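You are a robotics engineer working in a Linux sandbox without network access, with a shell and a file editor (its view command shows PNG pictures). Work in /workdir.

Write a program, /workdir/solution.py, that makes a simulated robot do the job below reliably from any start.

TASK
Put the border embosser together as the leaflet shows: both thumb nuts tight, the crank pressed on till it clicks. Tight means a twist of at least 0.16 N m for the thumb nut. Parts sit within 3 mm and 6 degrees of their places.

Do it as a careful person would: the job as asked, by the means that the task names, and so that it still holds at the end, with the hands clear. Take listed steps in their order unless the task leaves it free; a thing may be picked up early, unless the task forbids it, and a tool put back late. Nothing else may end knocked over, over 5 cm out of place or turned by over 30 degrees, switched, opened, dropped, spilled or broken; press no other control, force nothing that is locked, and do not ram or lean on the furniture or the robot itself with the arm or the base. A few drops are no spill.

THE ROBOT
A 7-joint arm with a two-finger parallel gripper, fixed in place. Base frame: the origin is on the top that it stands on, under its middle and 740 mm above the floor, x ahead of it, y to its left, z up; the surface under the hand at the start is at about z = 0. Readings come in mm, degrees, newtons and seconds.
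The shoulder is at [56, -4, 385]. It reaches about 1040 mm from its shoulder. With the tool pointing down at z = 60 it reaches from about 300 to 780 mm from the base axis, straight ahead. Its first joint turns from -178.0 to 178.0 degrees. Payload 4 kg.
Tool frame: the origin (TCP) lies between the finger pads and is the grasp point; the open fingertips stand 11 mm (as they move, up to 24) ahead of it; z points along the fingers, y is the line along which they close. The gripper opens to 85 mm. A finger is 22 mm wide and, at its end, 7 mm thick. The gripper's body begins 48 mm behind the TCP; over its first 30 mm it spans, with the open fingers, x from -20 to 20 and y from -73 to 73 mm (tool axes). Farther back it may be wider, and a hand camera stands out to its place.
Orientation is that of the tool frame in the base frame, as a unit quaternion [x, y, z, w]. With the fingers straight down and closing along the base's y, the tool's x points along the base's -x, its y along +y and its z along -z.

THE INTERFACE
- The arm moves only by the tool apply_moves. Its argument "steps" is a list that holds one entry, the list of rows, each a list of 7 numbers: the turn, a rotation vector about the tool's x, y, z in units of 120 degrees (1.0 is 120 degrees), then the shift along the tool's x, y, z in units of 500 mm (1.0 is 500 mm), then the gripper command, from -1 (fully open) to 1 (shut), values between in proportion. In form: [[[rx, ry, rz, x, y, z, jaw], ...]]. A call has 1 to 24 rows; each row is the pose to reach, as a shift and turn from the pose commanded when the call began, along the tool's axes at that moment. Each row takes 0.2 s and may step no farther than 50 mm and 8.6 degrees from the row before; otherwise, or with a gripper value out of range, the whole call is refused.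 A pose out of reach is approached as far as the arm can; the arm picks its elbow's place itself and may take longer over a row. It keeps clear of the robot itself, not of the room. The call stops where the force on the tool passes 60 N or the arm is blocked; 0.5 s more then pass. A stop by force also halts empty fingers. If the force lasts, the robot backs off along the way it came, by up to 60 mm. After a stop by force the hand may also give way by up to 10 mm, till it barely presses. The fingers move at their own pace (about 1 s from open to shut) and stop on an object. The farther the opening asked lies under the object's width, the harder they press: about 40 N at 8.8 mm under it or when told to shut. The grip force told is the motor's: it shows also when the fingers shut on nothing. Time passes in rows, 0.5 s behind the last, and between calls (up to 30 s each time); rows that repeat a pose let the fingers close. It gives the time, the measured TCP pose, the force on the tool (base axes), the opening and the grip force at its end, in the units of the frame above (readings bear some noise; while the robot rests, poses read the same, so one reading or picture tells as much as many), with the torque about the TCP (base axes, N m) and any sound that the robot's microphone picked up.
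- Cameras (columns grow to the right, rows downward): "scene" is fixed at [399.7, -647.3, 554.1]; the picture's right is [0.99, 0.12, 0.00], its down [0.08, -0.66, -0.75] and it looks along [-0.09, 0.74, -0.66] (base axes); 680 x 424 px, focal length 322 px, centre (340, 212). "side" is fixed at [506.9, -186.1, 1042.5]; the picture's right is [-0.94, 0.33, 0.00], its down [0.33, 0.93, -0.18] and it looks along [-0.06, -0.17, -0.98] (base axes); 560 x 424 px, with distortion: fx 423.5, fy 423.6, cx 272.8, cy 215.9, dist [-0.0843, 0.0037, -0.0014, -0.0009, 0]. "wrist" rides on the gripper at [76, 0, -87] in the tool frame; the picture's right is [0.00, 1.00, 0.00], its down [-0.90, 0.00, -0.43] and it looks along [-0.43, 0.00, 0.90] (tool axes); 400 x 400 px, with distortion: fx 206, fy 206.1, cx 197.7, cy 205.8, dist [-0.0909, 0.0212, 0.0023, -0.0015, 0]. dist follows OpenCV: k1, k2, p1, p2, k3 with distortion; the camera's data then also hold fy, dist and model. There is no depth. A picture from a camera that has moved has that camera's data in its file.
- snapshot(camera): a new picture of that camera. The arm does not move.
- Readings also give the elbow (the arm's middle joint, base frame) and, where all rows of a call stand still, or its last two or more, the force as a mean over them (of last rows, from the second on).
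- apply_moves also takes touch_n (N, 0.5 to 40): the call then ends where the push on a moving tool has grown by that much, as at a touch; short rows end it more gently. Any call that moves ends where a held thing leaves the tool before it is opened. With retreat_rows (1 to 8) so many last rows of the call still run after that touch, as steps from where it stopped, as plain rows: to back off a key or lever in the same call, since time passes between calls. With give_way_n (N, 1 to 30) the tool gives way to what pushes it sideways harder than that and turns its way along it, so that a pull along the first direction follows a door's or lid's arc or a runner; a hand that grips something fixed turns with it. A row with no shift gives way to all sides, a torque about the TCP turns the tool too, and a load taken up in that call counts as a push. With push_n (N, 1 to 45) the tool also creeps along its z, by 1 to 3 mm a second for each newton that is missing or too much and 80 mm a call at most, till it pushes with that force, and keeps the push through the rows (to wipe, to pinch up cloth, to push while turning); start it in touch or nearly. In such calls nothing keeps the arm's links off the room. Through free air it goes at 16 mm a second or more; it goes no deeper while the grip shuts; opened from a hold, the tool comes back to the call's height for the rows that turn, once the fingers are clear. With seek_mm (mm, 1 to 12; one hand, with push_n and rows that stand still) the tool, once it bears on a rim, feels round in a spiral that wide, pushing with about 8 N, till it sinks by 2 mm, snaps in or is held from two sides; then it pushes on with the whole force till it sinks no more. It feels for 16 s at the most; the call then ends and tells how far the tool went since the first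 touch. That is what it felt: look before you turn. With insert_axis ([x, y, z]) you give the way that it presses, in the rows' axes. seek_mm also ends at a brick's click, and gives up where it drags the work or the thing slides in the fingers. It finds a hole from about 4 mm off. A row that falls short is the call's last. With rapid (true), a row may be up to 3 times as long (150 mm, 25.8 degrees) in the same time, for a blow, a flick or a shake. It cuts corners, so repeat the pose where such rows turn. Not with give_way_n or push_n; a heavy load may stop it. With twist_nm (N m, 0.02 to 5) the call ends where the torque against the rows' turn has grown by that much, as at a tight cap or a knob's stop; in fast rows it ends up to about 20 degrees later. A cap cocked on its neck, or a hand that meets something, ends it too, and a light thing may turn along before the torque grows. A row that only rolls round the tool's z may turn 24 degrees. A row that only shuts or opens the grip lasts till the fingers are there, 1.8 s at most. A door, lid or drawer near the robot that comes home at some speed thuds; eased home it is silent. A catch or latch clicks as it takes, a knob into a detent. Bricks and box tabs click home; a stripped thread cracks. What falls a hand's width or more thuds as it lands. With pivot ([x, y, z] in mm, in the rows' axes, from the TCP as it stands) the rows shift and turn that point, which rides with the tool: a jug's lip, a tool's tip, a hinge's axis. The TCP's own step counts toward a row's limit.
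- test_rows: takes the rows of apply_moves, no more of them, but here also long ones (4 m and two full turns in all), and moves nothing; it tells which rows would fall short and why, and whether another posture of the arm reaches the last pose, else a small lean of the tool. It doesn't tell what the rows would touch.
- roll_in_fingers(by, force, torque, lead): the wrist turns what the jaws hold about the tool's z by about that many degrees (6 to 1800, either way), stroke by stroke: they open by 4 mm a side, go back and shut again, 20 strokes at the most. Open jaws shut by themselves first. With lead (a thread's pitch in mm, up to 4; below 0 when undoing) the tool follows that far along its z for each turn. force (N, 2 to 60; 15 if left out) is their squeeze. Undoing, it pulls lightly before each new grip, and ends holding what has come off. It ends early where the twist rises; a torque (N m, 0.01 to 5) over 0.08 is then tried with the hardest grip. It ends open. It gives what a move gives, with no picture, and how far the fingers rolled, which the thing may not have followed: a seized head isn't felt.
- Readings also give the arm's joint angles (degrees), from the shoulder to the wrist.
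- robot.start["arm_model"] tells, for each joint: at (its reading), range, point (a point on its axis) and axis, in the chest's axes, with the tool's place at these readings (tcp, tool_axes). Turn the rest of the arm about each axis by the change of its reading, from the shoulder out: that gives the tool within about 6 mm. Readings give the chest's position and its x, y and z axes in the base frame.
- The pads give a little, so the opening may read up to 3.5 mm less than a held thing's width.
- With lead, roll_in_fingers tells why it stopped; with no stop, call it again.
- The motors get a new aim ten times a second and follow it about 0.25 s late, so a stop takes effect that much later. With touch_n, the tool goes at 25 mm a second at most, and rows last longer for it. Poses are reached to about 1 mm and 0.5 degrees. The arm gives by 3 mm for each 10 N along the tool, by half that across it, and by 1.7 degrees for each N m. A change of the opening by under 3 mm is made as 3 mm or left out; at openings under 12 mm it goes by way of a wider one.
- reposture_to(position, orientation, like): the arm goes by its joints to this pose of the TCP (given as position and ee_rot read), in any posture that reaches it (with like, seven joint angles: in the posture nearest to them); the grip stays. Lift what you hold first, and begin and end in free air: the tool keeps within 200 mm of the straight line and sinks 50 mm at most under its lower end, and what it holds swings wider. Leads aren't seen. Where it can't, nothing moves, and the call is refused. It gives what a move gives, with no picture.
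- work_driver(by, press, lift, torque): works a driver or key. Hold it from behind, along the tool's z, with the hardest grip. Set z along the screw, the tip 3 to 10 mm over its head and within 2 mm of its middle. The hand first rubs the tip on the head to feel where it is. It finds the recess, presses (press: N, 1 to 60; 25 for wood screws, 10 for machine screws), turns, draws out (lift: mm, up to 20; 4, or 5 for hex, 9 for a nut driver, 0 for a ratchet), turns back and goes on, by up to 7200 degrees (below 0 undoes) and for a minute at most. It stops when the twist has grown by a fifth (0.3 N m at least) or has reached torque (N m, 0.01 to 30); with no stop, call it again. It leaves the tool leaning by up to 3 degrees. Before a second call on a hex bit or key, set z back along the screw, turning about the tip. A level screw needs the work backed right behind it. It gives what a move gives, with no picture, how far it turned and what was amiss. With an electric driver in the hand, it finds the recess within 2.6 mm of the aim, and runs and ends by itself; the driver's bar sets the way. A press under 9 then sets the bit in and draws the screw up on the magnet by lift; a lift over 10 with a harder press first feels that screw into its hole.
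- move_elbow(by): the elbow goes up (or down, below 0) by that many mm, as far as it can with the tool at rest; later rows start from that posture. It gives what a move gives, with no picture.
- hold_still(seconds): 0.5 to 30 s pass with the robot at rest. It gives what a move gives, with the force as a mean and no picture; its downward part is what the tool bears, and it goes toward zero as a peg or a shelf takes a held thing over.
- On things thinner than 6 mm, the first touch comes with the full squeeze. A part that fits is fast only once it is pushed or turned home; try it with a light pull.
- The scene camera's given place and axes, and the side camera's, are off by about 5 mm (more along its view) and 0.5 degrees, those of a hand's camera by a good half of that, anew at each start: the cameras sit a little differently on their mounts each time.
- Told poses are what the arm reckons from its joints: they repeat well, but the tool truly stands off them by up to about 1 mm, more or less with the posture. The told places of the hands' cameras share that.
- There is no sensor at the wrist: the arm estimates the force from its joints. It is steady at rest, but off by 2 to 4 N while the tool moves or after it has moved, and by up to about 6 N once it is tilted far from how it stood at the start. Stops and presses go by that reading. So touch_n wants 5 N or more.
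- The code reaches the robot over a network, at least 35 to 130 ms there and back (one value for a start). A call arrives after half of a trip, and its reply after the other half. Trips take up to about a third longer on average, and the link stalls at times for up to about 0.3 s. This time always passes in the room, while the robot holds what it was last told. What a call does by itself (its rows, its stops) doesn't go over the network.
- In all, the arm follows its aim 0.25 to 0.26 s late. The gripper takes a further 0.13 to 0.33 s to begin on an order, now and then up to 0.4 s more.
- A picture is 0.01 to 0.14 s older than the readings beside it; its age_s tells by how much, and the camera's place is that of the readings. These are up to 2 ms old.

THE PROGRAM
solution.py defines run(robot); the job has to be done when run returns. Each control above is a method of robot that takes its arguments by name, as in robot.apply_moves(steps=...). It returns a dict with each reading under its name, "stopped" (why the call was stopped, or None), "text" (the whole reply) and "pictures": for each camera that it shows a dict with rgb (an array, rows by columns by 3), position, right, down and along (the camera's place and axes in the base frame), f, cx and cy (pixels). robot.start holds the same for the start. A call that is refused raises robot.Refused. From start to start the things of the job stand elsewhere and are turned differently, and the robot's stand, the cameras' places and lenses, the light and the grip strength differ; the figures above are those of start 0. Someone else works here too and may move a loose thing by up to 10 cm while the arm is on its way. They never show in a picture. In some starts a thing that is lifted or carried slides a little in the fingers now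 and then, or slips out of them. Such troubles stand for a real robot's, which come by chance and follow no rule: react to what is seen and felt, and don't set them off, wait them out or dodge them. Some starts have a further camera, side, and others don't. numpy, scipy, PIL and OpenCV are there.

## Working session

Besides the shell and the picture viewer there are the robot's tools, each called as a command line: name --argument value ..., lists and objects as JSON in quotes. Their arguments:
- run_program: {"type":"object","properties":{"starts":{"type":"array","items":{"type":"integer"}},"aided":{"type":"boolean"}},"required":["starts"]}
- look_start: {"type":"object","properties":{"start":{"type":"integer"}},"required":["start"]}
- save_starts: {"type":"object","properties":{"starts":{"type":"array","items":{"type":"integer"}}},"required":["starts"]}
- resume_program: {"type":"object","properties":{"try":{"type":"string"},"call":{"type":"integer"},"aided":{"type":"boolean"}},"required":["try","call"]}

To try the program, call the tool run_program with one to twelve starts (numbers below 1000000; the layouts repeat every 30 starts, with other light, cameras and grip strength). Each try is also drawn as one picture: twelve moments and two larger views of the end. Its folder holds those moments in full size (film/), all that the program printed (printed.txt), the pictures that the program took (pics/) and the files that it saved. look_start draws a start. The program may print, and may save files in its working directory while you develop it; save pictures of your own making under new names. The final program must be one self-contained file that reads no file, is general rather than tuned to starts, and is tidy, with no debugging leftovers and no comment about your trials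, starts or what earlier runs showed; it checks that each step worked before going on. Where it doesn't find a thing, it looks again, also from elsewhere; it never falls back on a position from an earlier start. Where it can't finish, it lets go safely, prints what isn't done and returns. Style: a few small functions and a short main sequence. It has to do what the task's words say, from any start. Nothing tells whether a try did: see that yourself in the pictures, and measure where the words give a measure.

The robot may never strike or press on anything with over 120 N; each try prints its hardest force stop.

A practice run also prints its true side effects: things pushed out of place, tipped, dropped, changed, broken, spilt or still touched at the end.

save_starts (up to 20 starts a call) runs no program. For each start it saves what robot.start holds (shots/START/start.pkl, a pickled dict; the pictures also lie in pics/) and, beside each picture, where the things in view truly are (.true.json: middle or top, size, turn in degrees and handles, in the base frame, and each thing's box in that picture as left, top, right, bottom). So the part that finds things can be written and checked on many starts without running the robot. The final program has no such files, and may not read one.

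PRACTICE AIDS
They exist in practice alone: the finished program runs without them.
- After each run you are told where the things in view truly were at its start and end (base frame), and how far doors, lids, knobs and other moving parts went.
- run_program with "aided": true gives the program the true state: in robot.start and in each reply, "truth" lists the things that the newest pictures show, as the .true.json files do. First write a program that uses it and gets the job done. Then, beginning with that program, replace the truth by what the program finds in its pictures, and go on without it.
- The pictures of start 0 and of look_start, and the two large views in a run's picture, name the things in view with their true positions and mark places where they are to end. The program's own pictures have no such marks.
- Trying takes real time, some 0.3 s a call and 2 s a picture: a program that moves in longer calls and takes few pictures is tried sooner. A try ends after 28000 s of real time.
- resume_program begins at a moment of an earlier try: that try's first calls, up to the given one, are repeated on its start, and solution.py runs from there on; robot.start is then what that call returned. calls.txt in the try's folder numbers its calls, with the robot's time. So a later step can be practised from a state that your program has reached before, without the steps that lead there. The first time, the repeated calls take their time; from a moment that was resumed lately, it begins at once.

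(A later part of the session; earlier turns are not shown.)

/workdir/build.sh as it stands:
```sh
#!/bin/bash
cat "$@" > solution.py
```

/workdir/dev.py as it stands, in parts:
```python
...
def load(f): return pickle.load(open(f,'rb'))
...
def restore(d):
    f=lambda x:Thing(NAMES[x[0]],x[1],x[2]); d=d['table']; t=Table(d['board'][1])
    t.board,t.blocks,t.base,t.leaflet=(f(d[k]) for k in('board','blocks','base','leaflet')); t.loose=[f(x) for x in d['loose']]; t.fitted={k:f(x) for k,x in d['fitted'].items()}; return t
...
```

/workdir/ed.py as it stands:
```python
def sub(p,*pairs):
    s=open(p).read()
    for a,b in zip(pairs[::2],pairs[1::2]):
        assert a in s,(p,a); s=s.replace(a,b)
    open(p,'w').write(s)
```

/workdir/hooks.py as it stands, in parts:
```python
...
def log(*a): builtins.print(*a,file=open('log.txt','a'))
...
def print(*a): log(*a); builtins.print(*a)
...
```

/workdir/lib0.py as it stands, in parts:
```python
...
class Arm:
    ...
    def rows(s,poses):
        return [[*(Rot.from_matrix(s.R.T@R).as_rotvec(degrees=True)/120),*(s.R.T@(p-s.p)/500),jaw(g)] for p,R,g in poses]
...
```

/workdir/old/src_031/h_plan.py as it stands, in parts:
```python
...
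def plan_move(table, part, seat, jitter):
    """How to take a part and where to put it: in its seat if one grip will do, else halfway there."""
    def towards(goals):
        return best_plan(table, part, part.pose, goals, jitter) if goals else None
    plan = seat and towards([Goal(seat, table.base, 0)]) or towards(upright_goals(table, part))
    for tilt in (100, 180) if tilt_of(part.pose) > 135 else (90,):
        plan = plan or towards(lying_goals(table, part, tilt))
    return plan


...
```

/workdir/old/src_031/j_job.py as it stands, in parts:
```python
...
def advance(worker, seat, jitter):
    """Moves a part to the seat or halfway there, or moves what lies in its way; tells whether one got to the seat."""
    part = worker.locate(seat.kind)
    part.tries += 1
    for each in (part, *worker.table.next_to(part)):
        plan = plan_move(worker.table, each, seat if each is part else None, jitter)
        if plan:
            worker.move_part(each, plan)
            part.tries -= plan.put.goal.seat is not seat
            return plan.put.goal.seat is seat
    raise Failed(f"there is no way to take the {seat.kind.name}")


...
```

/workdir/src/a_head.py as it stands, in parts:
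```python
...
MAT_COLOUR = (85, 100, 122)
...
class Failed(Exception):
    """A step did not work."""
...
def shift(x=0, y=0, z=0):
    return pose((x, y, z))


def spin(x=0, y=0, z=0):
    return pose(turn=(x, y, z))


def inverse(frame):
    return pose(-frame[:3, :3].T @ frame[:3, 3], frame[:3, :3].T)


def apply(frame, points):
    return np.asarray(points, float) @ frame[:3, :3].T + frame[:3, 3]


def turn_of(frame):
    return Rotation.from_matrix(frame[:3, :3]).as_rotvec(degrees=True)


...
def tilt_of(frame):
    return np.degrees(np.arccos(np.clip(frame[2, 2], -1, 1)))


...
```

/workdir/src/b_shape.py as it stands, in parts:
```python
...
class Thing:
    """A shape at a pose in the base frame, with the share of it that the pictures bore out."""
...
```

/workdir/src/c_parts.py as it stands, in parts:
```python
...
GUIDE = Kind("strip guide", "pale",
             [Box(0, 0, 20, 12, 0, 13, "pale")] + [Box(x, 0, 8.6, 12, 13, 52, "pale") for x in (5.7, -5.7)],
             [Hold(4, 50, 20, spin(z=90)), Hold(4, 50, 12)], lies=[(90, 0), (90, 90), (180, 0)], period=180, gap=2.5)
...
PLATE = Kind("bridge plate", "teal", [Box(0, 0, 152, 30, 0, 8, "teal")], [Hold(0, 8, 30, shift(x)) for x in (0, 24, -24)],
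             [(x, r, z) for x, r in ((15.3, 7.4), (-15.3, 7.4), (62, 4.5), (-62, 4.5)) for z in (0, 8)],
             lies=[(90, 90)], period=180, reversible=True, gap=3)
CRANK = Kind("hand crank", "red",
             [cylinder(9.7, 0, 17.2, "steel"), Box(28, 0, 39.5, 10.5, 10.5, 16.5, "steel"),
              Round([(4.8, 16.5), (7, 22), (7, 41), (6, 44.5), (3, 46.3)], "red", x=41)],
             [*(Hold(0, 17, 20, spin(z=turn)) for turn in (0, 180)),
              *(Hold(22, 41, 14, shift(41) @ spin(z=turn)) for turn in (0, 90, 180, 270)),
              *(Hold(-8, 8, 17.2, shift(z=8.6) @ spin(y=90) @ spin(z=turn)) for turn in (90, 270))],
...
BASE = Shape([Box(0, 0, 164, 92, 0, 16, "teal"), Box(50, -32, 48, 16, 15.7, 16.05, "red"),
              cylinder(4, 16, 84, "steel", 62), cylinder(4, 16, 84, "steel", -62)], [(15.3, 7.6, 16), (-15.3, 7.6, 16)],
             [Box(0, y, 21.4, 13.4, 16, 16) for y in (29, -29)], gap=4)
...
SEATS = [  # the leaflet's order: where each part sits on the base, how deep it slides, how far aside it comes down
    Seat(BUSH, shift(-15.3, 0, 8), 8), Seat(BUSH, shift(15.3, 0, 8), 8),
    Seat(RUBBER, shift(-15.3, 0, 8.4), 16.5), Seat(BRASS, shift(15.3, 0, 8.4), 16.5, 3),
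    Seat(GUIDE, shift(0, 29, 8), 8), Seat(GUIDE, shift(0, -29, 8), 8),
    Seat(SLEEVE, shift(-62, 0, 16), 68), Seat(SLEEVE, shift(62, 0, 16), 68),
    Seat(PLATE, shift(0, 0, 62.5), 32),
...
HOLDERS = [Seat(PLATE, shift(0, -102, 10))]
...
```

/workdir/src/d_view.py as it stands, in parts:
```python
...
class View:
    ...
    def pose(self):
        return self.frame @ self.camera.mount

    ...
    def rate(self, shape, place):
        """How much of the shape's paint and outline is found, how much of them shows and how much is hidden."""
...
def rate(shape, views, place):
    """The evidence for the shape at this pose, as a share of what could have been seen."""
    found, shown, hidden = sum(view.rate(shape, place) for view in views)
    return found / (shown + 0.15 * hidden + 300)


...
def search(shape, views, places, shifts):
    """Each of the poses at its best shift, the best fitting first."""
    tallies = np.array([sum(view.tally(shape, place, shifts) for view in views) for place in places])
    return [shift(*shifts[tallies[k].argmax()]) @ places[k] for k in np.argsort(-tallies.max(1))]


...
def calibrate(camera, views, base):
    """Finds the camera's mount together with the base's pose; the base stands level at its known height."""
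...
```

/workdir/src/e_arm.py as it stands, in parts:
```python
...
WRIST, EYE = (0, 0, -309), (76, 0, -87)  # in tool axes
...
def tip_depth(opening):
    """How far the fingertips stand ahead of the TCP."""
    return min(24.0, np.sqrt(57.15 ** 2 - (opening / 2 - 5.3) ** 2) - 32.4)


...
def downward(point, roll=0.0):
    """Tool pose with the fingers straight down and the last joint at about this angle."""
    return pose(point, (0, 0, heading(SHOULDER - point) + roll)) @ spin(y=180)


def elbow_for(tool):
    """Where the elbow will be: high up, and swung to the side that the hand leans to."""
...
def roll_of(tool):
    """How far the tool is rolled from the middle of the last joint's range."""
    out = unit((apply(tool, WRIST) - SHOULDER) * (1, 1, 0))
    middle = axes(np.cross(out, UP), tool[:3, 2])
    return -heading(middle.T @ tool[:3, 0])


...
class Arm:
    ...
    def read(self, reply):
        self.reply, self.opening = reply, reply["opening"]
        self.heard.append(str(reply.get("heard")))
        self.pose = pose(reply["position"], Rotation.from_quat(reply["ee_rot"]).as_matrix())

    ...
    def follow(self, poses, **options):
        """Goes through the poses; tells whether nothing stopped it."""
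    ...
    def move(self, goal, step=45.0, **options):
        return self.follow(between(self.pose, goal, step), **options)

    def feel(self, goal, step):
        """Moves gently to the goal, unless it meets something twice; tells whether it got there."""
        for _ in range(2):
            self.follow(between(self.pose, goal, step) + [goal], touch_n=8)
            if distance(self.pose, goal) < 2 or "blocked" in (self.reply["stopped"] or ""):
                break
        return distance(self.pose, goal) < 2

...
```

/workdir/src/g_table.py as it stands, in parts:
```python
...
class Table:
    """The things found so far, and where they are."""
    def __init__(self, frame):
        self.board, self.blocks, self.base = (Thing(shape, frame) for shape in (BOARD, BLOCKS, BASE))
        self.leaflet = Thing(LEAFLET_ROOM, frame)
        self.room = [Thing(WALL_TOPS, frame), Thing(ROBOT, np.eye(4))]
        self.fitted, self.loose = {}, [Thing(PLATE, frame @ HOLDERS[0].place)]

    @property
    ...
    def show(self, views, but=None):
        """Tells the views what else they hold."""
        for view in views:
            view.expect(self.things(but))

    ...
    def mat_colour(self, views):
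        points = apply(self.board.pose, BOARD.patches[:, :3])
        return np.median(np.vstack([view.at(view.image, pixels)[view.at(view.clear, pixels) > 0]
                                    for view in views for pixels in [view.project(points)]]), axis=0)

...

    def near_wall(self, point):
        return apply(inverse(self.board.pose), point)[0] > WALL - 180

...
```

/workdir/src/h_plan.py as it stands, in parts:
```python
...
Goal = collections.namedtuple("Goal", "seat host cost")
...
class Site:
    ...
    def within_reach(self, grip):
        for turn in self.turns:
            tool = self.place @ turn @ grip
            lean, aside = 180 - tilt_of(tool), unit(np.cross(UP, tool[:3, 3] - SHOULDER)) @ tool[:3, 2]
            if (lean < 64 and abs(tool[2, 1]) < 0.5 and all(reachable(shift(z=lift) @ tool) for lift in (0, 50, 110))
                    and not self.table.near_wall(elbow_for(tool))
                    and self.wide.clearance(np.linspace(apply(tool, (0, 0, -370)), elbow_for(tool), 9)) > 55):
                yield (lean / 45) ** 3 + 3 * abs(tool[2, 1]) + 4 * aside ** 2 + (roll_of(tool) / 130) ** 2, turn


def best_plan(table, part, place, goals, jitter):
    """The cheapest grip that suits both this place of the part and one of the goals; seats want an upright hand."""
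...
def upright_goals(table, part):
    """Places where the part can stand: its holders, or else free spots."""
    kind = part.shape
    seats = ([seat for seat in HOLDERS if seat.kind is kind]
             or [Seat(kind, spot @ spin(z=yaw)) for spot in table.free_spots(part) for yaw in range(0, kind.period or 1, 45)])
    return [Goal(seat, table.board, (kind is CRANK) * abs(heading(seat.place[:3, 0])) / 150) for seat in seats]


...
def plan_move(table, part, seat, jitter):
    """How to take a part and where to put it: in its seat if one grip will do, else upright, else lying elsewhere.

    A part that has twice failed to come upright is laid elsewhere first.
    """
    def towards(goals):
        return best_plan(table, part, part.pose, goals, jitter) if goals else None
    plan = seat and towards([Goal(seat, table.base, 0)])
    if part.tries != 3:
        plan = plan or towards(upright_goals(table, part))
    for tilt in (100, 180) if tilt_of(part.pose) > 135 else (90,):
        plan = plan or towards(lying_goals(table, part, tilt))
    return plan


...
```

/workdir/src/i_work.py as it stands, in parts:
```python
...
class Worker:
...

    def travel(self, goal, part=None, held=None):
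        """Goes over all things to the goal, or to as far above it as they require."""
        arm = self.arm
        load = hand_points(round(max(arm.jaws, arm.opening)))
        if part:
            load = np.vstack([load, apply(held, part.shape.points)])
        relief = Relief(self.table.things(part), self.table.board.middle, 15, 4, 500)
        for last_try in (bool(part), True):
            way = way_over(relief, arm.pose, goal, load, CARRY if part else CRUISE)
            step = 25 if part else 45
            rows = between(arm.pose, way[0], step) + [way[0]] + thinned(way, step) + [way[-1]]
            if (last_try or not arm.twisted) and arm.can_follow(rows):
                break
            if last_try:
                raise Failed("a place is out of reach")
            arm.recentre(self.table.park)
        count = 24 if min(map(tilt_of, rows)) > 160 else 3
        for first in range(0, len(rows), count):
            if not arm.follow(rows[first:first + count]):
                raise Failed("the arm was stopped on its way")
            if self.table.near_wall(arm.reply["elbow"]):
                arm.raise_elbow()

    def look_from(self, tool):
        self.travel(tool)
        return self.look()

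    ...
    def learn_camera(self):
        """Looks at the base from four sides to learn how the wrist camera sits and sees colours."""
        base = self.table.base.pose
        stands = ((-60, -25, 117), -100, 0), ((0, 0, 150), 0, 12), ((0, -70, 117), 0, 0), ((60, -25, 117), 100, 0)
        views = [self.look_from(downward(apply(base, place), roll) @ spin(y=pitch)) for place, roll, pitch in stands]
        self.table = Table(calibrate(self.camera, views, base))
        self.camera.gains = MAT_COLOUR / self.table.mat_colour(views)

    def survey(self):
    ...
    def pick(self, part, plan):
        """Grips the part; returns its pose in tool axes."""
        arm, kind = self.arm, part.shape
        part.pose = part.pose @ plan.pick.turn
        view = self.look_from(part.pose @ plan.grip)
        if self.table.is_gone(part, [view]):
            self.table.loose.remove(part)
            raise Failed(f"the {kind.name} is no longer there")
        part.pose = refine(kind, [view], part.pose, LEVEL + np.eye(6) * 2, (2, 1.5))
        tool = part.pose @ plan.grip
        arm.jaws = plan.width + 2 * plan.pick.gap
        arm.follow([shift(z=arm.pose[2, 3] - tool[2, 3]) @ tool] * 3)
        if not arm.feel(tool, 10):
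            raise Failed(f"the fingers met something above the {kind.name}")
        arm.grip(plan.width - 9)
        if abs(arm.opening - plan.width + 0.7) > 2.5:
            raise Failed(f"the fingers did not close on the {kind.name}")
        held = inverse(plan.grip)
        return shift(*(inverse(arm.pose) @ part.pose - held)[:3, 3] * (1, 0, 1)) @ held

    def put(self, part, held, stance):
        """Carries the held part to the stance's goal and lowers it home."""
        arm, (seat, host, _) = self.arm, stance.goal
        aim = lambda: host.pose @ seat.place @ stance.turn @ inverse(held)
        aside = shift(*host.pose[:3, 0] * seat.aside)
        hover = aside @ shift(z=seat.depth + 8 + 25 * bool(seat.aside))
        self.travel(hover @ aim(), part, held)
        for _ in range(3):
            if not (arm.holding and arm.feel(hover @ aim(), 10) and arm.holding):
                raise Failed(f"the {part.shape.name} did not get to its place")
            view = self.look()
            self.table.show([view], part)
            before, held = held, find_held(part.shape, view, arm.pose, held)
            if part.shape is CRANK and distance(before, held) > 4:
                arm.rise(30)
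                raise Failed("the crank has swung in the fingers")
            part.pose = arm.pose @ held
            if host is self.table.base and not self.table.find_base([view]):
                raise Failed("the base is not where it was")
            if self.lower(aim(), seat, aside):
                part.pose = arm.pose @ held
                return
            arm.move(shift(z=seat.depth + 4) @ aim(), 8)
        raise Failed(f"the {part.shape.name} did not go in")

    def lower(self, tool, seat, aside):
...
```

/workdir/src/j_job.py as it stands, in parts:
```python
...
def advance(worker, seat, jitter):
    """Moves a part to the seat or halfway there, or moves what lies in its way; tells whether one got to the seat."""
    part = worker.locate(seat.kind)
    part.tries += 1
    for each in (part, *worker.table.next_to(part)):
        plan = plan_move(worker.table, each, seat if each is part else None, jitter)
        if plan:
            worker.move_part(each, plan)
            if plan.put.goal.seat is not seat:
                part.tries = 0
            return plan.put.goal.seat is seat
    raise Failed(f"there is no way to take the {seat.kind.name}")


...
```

```bash
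cd /workdir && for f in runs/02[89]_*/log.txt runs/03[12]_*/log.txt; do awk -v f=$f '/== fill_seat/{s=$NF} /plan seat/{ if ($4>3.0) print f, "S" s, $0}' $f; done | grep -v start170 | sed 's/runs.//; s/.log.txt//' | cut -c1-130
```

```text
028_start100 S13   plan seat cost 3.6 w20 tip [0.  0.  8.5] lean 31/0 gaps 7/7
028_start103 S5   plan seat cost 7.5 w20 tip [ 0.   6.  43.5] lean 14/14 gaps 2.5/7
028_start107 S1   plan seat cost 4.9 w22 tip [-8.   0.  13.5] lean 21/21 gaps 7/7
028_start111 S9   plan seat cost 3.6 w22 tip [-6.   0.  12.5] lean 14/14 gaps 7/7
028_start98 S10   plan seat cost 9.8 w22 tip [-6.   0.  10.5] lean 60/0 gaps 7/7
029_start123 S0   plan seat cost 3.6 w22 tip [-6.   0.  12.5] lean 14/14 gaps 7/7
029_start124 S4   plan seat cost 5.3 w20 tip [-0.  -2.  27.5] lean 21/21 gaps 4.5/7
029_start125 S5   plan seat cost 4.5 w20 tip [-0.  -2.  27.5] lean 21/21 gaps 4.5/7
029_start127 S4   plan seat cost 5.3 w20 tip [-0.  -2.  27.5] lean 21/21 gaps 4.5/7
031_start127 S4   plan seat cost 5.3 w20 tip [-0.  -2.  27.5] lean 21/21 gaps 4.5/7
031_start137 S1   plan seat cost 4.9 w22 tip [-8.   0.  13.5] lean 21/21 gaps 7/7
031_start144 S1   plan seat cost 3.7 w22 tip [-6.   0.  12.5] lean 14/14 gaps 7/7
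031_start144 S9   plan seat cost 4.3 w22 tip [ 6.   0.  13.5] lean 21/21 gaps 7/7
031_start146 S10   plan seat cost 3.7 w22 tip [-6.   0.  12.5] lean 14/14 gaps 7/7
031_start148 S5   plan seat cost 4.5 w20 tip [-0.  -2.  27.5] lean 21/21 gaps 4.5/7
031_start149 S4   plan seat cost 5.3 w20 tip [-0.  -2.  27.5] lean 21/21 gaps 4.5/7
031_start149 S13   plan seat cost 3.1 w20 tip [2.  0.  3.5] lean 7/7 gaps 7/7
031_start154 S4   plan seat cost 5.3 w20 tip [-0.  -2.  27.5] lean 21/21 gaps 4.5/7
032_start157 S4   plan seat cost 5.3 w20 tip [-0.  -2.  27.5] lean 21/21 gaps 4.5/7
032_start167 S9   plan seat cost 4.2 w22 tip [-6.   0.  13.5] lean 21/21 gaps 7/7
032_start173 S1   plan seat cost 4.7 w22 tip [-8.   0.  13.5] lean 8/21 gaps 7/7
```

```bash
cd /workdir && python3 - <<'E'
from ed import sub
sub('src/h_plan.py','''    """How to take a part and where to put it: in its seat if one grip will do, else upright, else lying elsewhere.

    A part that has twice failed to come upright is laid elsewhere first.
    """
    def towards(goals):
        return best_plan(table, part, part.pose, goals, jitter) if goals else None
    plan = seat and towards([Goal(seat, table.base, 0)])
    if part.tries != 3:
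        plan = plan or towards(upright_goals(table, part))
''','''    """How to take a part and where to put it: in its seat if one grip will do, else halfway there."""
    def towards(goals):
        return best_plan(table, part, part.pose, goals, jitter) if goals else None
    plan = seat and towards([Goal(seat, table.base, 0)]) or towards(upright_goals(table, part))
''','''                    and not self.table.near_wall(elbow_for(tool))
''','''                    and not self.table.near_wall(elbow_for(tool)) and not self.table.shuns(tool)
''')
sub('src/j_job.py','''            if plan.put.goal.seat is not seat:
                part.tries = 0
''','''            part.tries -= plan.put.goal.seat is not seat
''','''    raise Failed(f"there is no way to take''','''    worker.table.shunned.clear()
    raise Failed(f"there is no way to take''')
sub('src/g_table.py','''        self.fitted, self.loose = {}, [Thing(PLATE, frame @ HOLDERS[0].place)]
''','''        self.fitted, self.loose, self.shunned = {}, [Thing(PLATE, frame @ HOLDERS[0].place)], []
''','''    def near_wall(self, point):
''','''    def shuns(self, tool):
        """Whether a step has failed with the hand standing much like this."""
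        return any(np.linalg.norm((each - tool)[:2, 3]) < 45 and np.linalg.norm(turn_of(inverse(each) @ tool)) < 10
                   for each in self.shunned)

    def near_wall(self, point):
''')
sub('src/i_work.py','''    def travel(self, goal, part=None, held=None):
''','''    def give_up(self, tool, why):
        """Ends a step that failed at this tool pose, so that the next plan takes another."""
        self.table.shunned.append(tool)
        raise Failed(why)

    def travel(self, goal, part=None, held=None):
''','''                raise Failed("a place is out of reach")
''','''                self.give_up(goal, "a place is out of reach")
''','''                raise Failed("the arm was stopped on its way")
''','''                self.give_up(goal, "the arm was stopped on its way")
''','''            raise Failed(f"the {kind.name} is no longer there")
''','''            self.give_up(part.pose @ plan.grip, f"the {kind.name} is no longer there")
''','''            raise Failed(f"the fingers met something above the {kind.name}")
''','''            self.give_up(tool, f"the fingers did not get down to the {kind.name}")
''','''            raise Failed(f"the fingers did not close on the {kind.name}")
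''','''            self.give_up(tool, f"the fingers did not close on the {kind.name}")
''','''            if not (arm.holding and arm.feel(hover @ aim(), 10) and arm.holding):
                raise Failed(f"the {part.shape.name} did not get to its place")
''','''            if arm.holding and not arm.feel(hover @ aim(), 10) and arm.holding:
                self.give_up(aim(), f"the {part.shape.name} did not get to its place")
            if not arm.holding:
                raise Failed(f"the {part.shape.name} has left the fingers")
''','''        base = self.table.base.pose
        stands = ((-60, -25, 117), -100, 0), ((0, 0, 150), 0, 12), ((0, -70, 117), 0, 0), ((60, -25, 117), 100, 0)
        views = [self.look_from(downward(apply(base, place), roll) @ spin(y=pitch)) for place, roll, pitch in stands]
        self.table = Table(calibrate(self.camera, views, base))
        self.camera.gains = MAT_COLOUR / self.table.mat_colour(views)
''','''        for turn in (100, 80, 60):
            base = self.table.base.pose
            stands = ((-60, -25, 117), -turn, 0), ((0, 0, 150), 0, 12), ((0, -70, 117), 0, 0), ((60, -25, 117), turn, 0)
            views = [self.look_from(downward(apply(base, place), roll) @ spin(y=pitch)) for place, roll, pitch in stands]
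            self.table.show(views, self.table.base)
            self.table = Table(calibrate(self.camera, views, base))
            self.camera.gains = MAT_COLOUR / self.table.mat_colour(views)
            if all(rate(BASE, [view], self.table.base.pose) > 0.35 for view in views):
                return
        raise Failed("the pictures of the base do not agree")
''')
E
cat > d42.py <<'E'
exec(open('dev.py').read())
t=restore(load('runs/032_start170/s0230.pk'))
part=[p for p in t.loose if p.shape is GUIDE][0]
for k in range(4):
    pl=plan_move(t,part,SEATS[5],lambda:0); g=pl.put.goal
    tool=part.pose@pl.pick.turn@pl.grip
    print('seat' if g.host is t.base else 'stage',round(pl.cost,1),pl.width,apply(pl.grip,(0,0,tip_depth(pl.width))),180-tilt_of(tool),roll_of(tool),tool[:3,3],tool[:3,2],apply(tool,EYE),apply(tool,WRIST))
    t.shunned.append(tool)
import re
L=open('runs/031_start149/log.txt').read(); n=re.search(r'#(\d+) t\d+ cpu\d+ == fill_seat 13',L)[1]
t=restore(load(f'runs/031_start149/s{int(n):04d}.pk'))
part=[p for p in t.loose if p.shape is CRANK][0]
for k in range(4):
    pl=plan_move(t,part,SEATS[13],lambda:0); g=pl.put.goal
    tool=g.host.pose@g.seat.place@pl.put.turn@pl.grip
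    print('seat' if g.host is t.base else 'stage',g.seat.place[:3,3],tilt_of(g.seat.place),round(pl.cost,1),pl.width,180-tilt_of(part.pose@pl.pick.turn@pl.grip),180-tilt_of(tool))
    t.shunned.append(tool)
E
OMP_NUM_THREADS=1 python3 d42.py
```

```text
seat 7.1 20 [ 0.   4.  43.5] 13.998544679959934 37.585105602023646 [169.6  192.27  75.31] [ 0.09 -0.23 -0.97] [135.86 280.85 141.34] [142.99 262.12 375.14]
stage 1.3 12 [ 3.   0.  25.5] 13.999779567453487 -28.470292627957463 [172.87 191.59  57.31] [-0.23 -0.09 -0.97] [261.45 225.33 123.34] [242.72 218.19 357.13]
stage 2.9 12 [ 5.   0.  29.5] 27.99977952808345 -20.830500173852077 [176.1  192.82  59.22] [-0.44 -0.17 -0.88] [276.98 231.25 100.35] [311.67 244.45 332.05]
stage 5.2 12 [ 6.   0.  31.5] 41.99977951384952 -14.90286479233782 [179.64 194.17  57.86] [-0.63 -0.24 -0.74] [286.82 235.    71.66] [372.86 267.77 287.49]
stage [ 243.97 -134.68   11.33] 89.97770891531198 13.0 17.2 9.999451342123848 9.999451342123763
stage [ 278.3  -136.27   11.34] 90.00694584517223 13.6 17.2 23.999451342123535 23.999451342123535
stage [ 182.92 -140.71   11.34] 90.01236585358177 13.6 17.2 23.999451342123535 23.999451342123507
stage [ 243.97 -134.68   11.33] 89.97770891531198 13.6 17.2 16.999451342123677 16.99945134212365
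```

```bash
cd /workdir && ./build.sh src/[a-w]_*.py hooks.py && python3 -c "import solution" && python3 lg.py runs/032_start{172,163,157,158,167,168,180,160,175} | grep -v "held change\|plan stage\|it sank and\|stock:.*MISSING \[\]" | cut -c1-150
```

```text
===== runs/032_start172
S1  #112 {} the held thing left the tool{}
  #112 FAILED in travel: the arm was stopped on its way; pos [415.7 149.6 71. ] op 12.7
  #122 sits False [0.7 0.1 -0.1] s-0.33 raised -0.34 [err [-21.6 21.4 -0.6] t0] base 0.63
S8  #405 {} the held thing left the tool{}
  #405 FAILED in travel: the arm was stopped on its way; pos [533.5 71.6 105.6] op 21.1
  #415 sits False [-0.3 0.3 -1.1] s-0.12 raised -0.17 [err [-72.6 -71. 52.5] t0] base 0.48
 #777 t1459 cpu172 end
===== runs/032_start163
  #663 move_elbow {} {'out of reach, approached as far as the arm can': 'row 1'}
 #731 t1401 cpu171 end
===== runs/032_start157
S4  plan seat cost 5.3 w20 tip [-0. -2. 27.5] lean 21/21 gaps 4.5/7
  #557 move_elbow {} {'out of reach, approached as far as the arm can': 'row 1'}
  #569 move_elbow {} {'out of reach, approached as far as the arm can': 'row 1'}
  #619 sits True [0.7 1. 0.4] s0.24 raised 0.18 [err [-0.8 -1.3 0.1] t0] base 0.47
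 #640 t1271 cpu122 end
===== runs/032_start158
 #744 t1454 cpu167 end
===== runs/032_start167
 #732 t1383 cpu162 end
===== runs/032_start168
 #670 t1323 cpu142 end
===== runs/032_start180
  ROLL 720 720 720 117s 1s 131s
 #677 t1333 cpu150 end
===== runs/032_start160
S13  #639 review CRANK [-133.4 -204.7 6.5] t82 s0.48 [err [0.3 -0.8 -1.5] t76]
 #745 t1414 cpu180 end
===== runs/032_start175
S1  #112 {} the held thing left the tool{'heard': 'thud'}
  #112 FAILED in travel: the arm was stopped on its way; pos [484.4 238.7 140.1] op 12.8
  #122 sits False [0.4 0.2 -0. ] s-0.35 raised -0.34 [err [-29.8 -0.7 -0.6] t0] base 0.61
S6  #378 sits True [-0.3 0.4 -0.1] s0.36 raised 0.10 [err [0.6 -1.6 0.2] t0] base 0.52
S7  #396 {} the held thing left the tool{'heard': 'thud'}
  #396 FAILED in travel: the arm was stopped on its way; pos [362.1 230.7 149.7] op 9.6
  #406 sits False [-0.6 -0.6 0.1] s-0.07 raised -0.09 [err [36.7 -19.6 16.2] t0] base 0.53
 #774 t1455 cpu160 end
```

```bash
cd /workdir && grep -h "roll_in\|tighten" runs/032_start180/log.txt | cut -c1-200; python3 lg.py runs/02[689]_* runs/03[12]_* 2>/dev/null | grep "ROLL"; grep -n "roll_in" runs/032_start180/calls.txt | cut -c1-200
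```

```text
#504 t670 cpu132 == tighten 11
  #509 roll_in_fingers {}  {'fingers rolled': 720.0, 'strokes': 5} F [1.8, -0.7, 0.5]
  #510 roll_in_fingers {}  {'fingers rolled': 720.0, 'strokes': 5} F [1.9, -2.1, 1.2]
  #511 roll_in_fingers {}  {'fingers rolled': 720.0, 'strokes': 5} F [1.1, 0.4, 1.3]
  #512 roll_in_fingers {} the twist at the wrist rose to the torque asked for {'fingers rolled': 104.0, 'strokes': 3} F [2.2, -1.4, 0.9]
  #513 roll_in_fingers {} the twist at the wrist rose to the torque asked for {'fingers rolled': 1.0, 'strokes': 2} F [2.0, -1.2, 0.0]
  #514 roll_in_fingers {} the twist at the wrist rose to the torque asked for {'fingers rolled': 1.0, 'strokes': 2} F [0.8, -1.5, 2.3]
#569 t957 cpu136 == tighten 12
  #574 roll_in_fingers {}  {'fingers rolled': 720.0, 'strokes': 5} F [2.5, -1.7, 1.5]
  #575 roll_in_fingers {}  {'fingers rolled': 720.0, 'strokes': 5} F [1.0, -3.7, 0.7]
  #576 roll_in_fingers {}  {'fingers rolled': 720.0, 'strokes': 5} F [2.9, -2.2, -0.6]
  #577 roll_in_fingers {} the twist at the wrist rose to the torque asked for {'fingers rolled': 117.0, 'strokes': 3} F [0.2, -2.7, -0.4]
  #578 roll_in_fingers {} the twist at the wrist rose to the torque asked for {'fingers rolled': 1.0, 'strokes': 2} F [1.5, -0.7, 2.4]
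  #579 roll_in_fingers {} the twist at the wrist rose to the torque asked for {'fingers rolled': 131.0, 'strokes': 5} F [-0.2, -0.9, 2.1]
  ROLL 720 720 720 117s 0s 130s
  ROLL 720 720 720 117s 1s 131s
509:509 726.8 s roll_in_fingers
510:510 787.5 s roll_in_fingers
511:511 847.6 s roll_in_fingers
512:512 873.9 s roll_in_fingers
513:513 886.4 s roll_in_fingers
514:514 899.0 s roll_in_fingers
574:574 1014.6 s roll_in_fingers
575:575 1075.2 s roll_in_fingers
576:576 1135.5 s roll_in_fingers
577:577 1161.9 s roll_in_fingers
578:578 1174.0 s roll_in_fingers
579:579 1209.4 s roll_in_fingers
```

```bash
cd /workdir && python3 - <<'E'
from ed import sub
sub('src/i_work.py','''    def travel(self, goal, part=None, held=None):
''','''    def check_hold(self, part):
        if part and not self.arm.holding:
            raise Failed(f"the {part.shape.name} has left the fingers")

    def travel(self, goal, part=None, held=None):
''','''            if not arm.follow(rows[first:first + count]):
                self.give_up(goal, "the arm was stopped on its way")
''','''            arrived = arm.follow(rows[first:first + count])
            self.check_hold(part)
            if not arrived:
                self.give_up(goal, "the arm was stopped on its way")
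''','''            if arm.holding and not arm.feel(hover @ aim(), 10) and arm.holding:
                self.give_up(aim(), f"the {part.shape.name} did not get to its place")
            if not arm.holding:
                raise Failed(f"the {part.shape.name} has left the fingers")
''','''            arrived = arm.feel(hover @ aim(), 10)
            self.check_hold(part)
            if not arrived:
                self.give_up(aim(), f"the {part.shape.name} did not get to its place")
''','''                return
            arm.move(shift(z=seat.depth + 4) @ aim(), 8)
''','''                return
            self.check_hold(part)
            arm.move(shift(z=seat.depth + 4) @ aim(), 8)
''')
E
./build.sh src/[a-w]_*.py hooks.py && python3 -c "import solution" && rm -rf old/src_033 && cp -r src old/src_033
```

```text
(no output)
```

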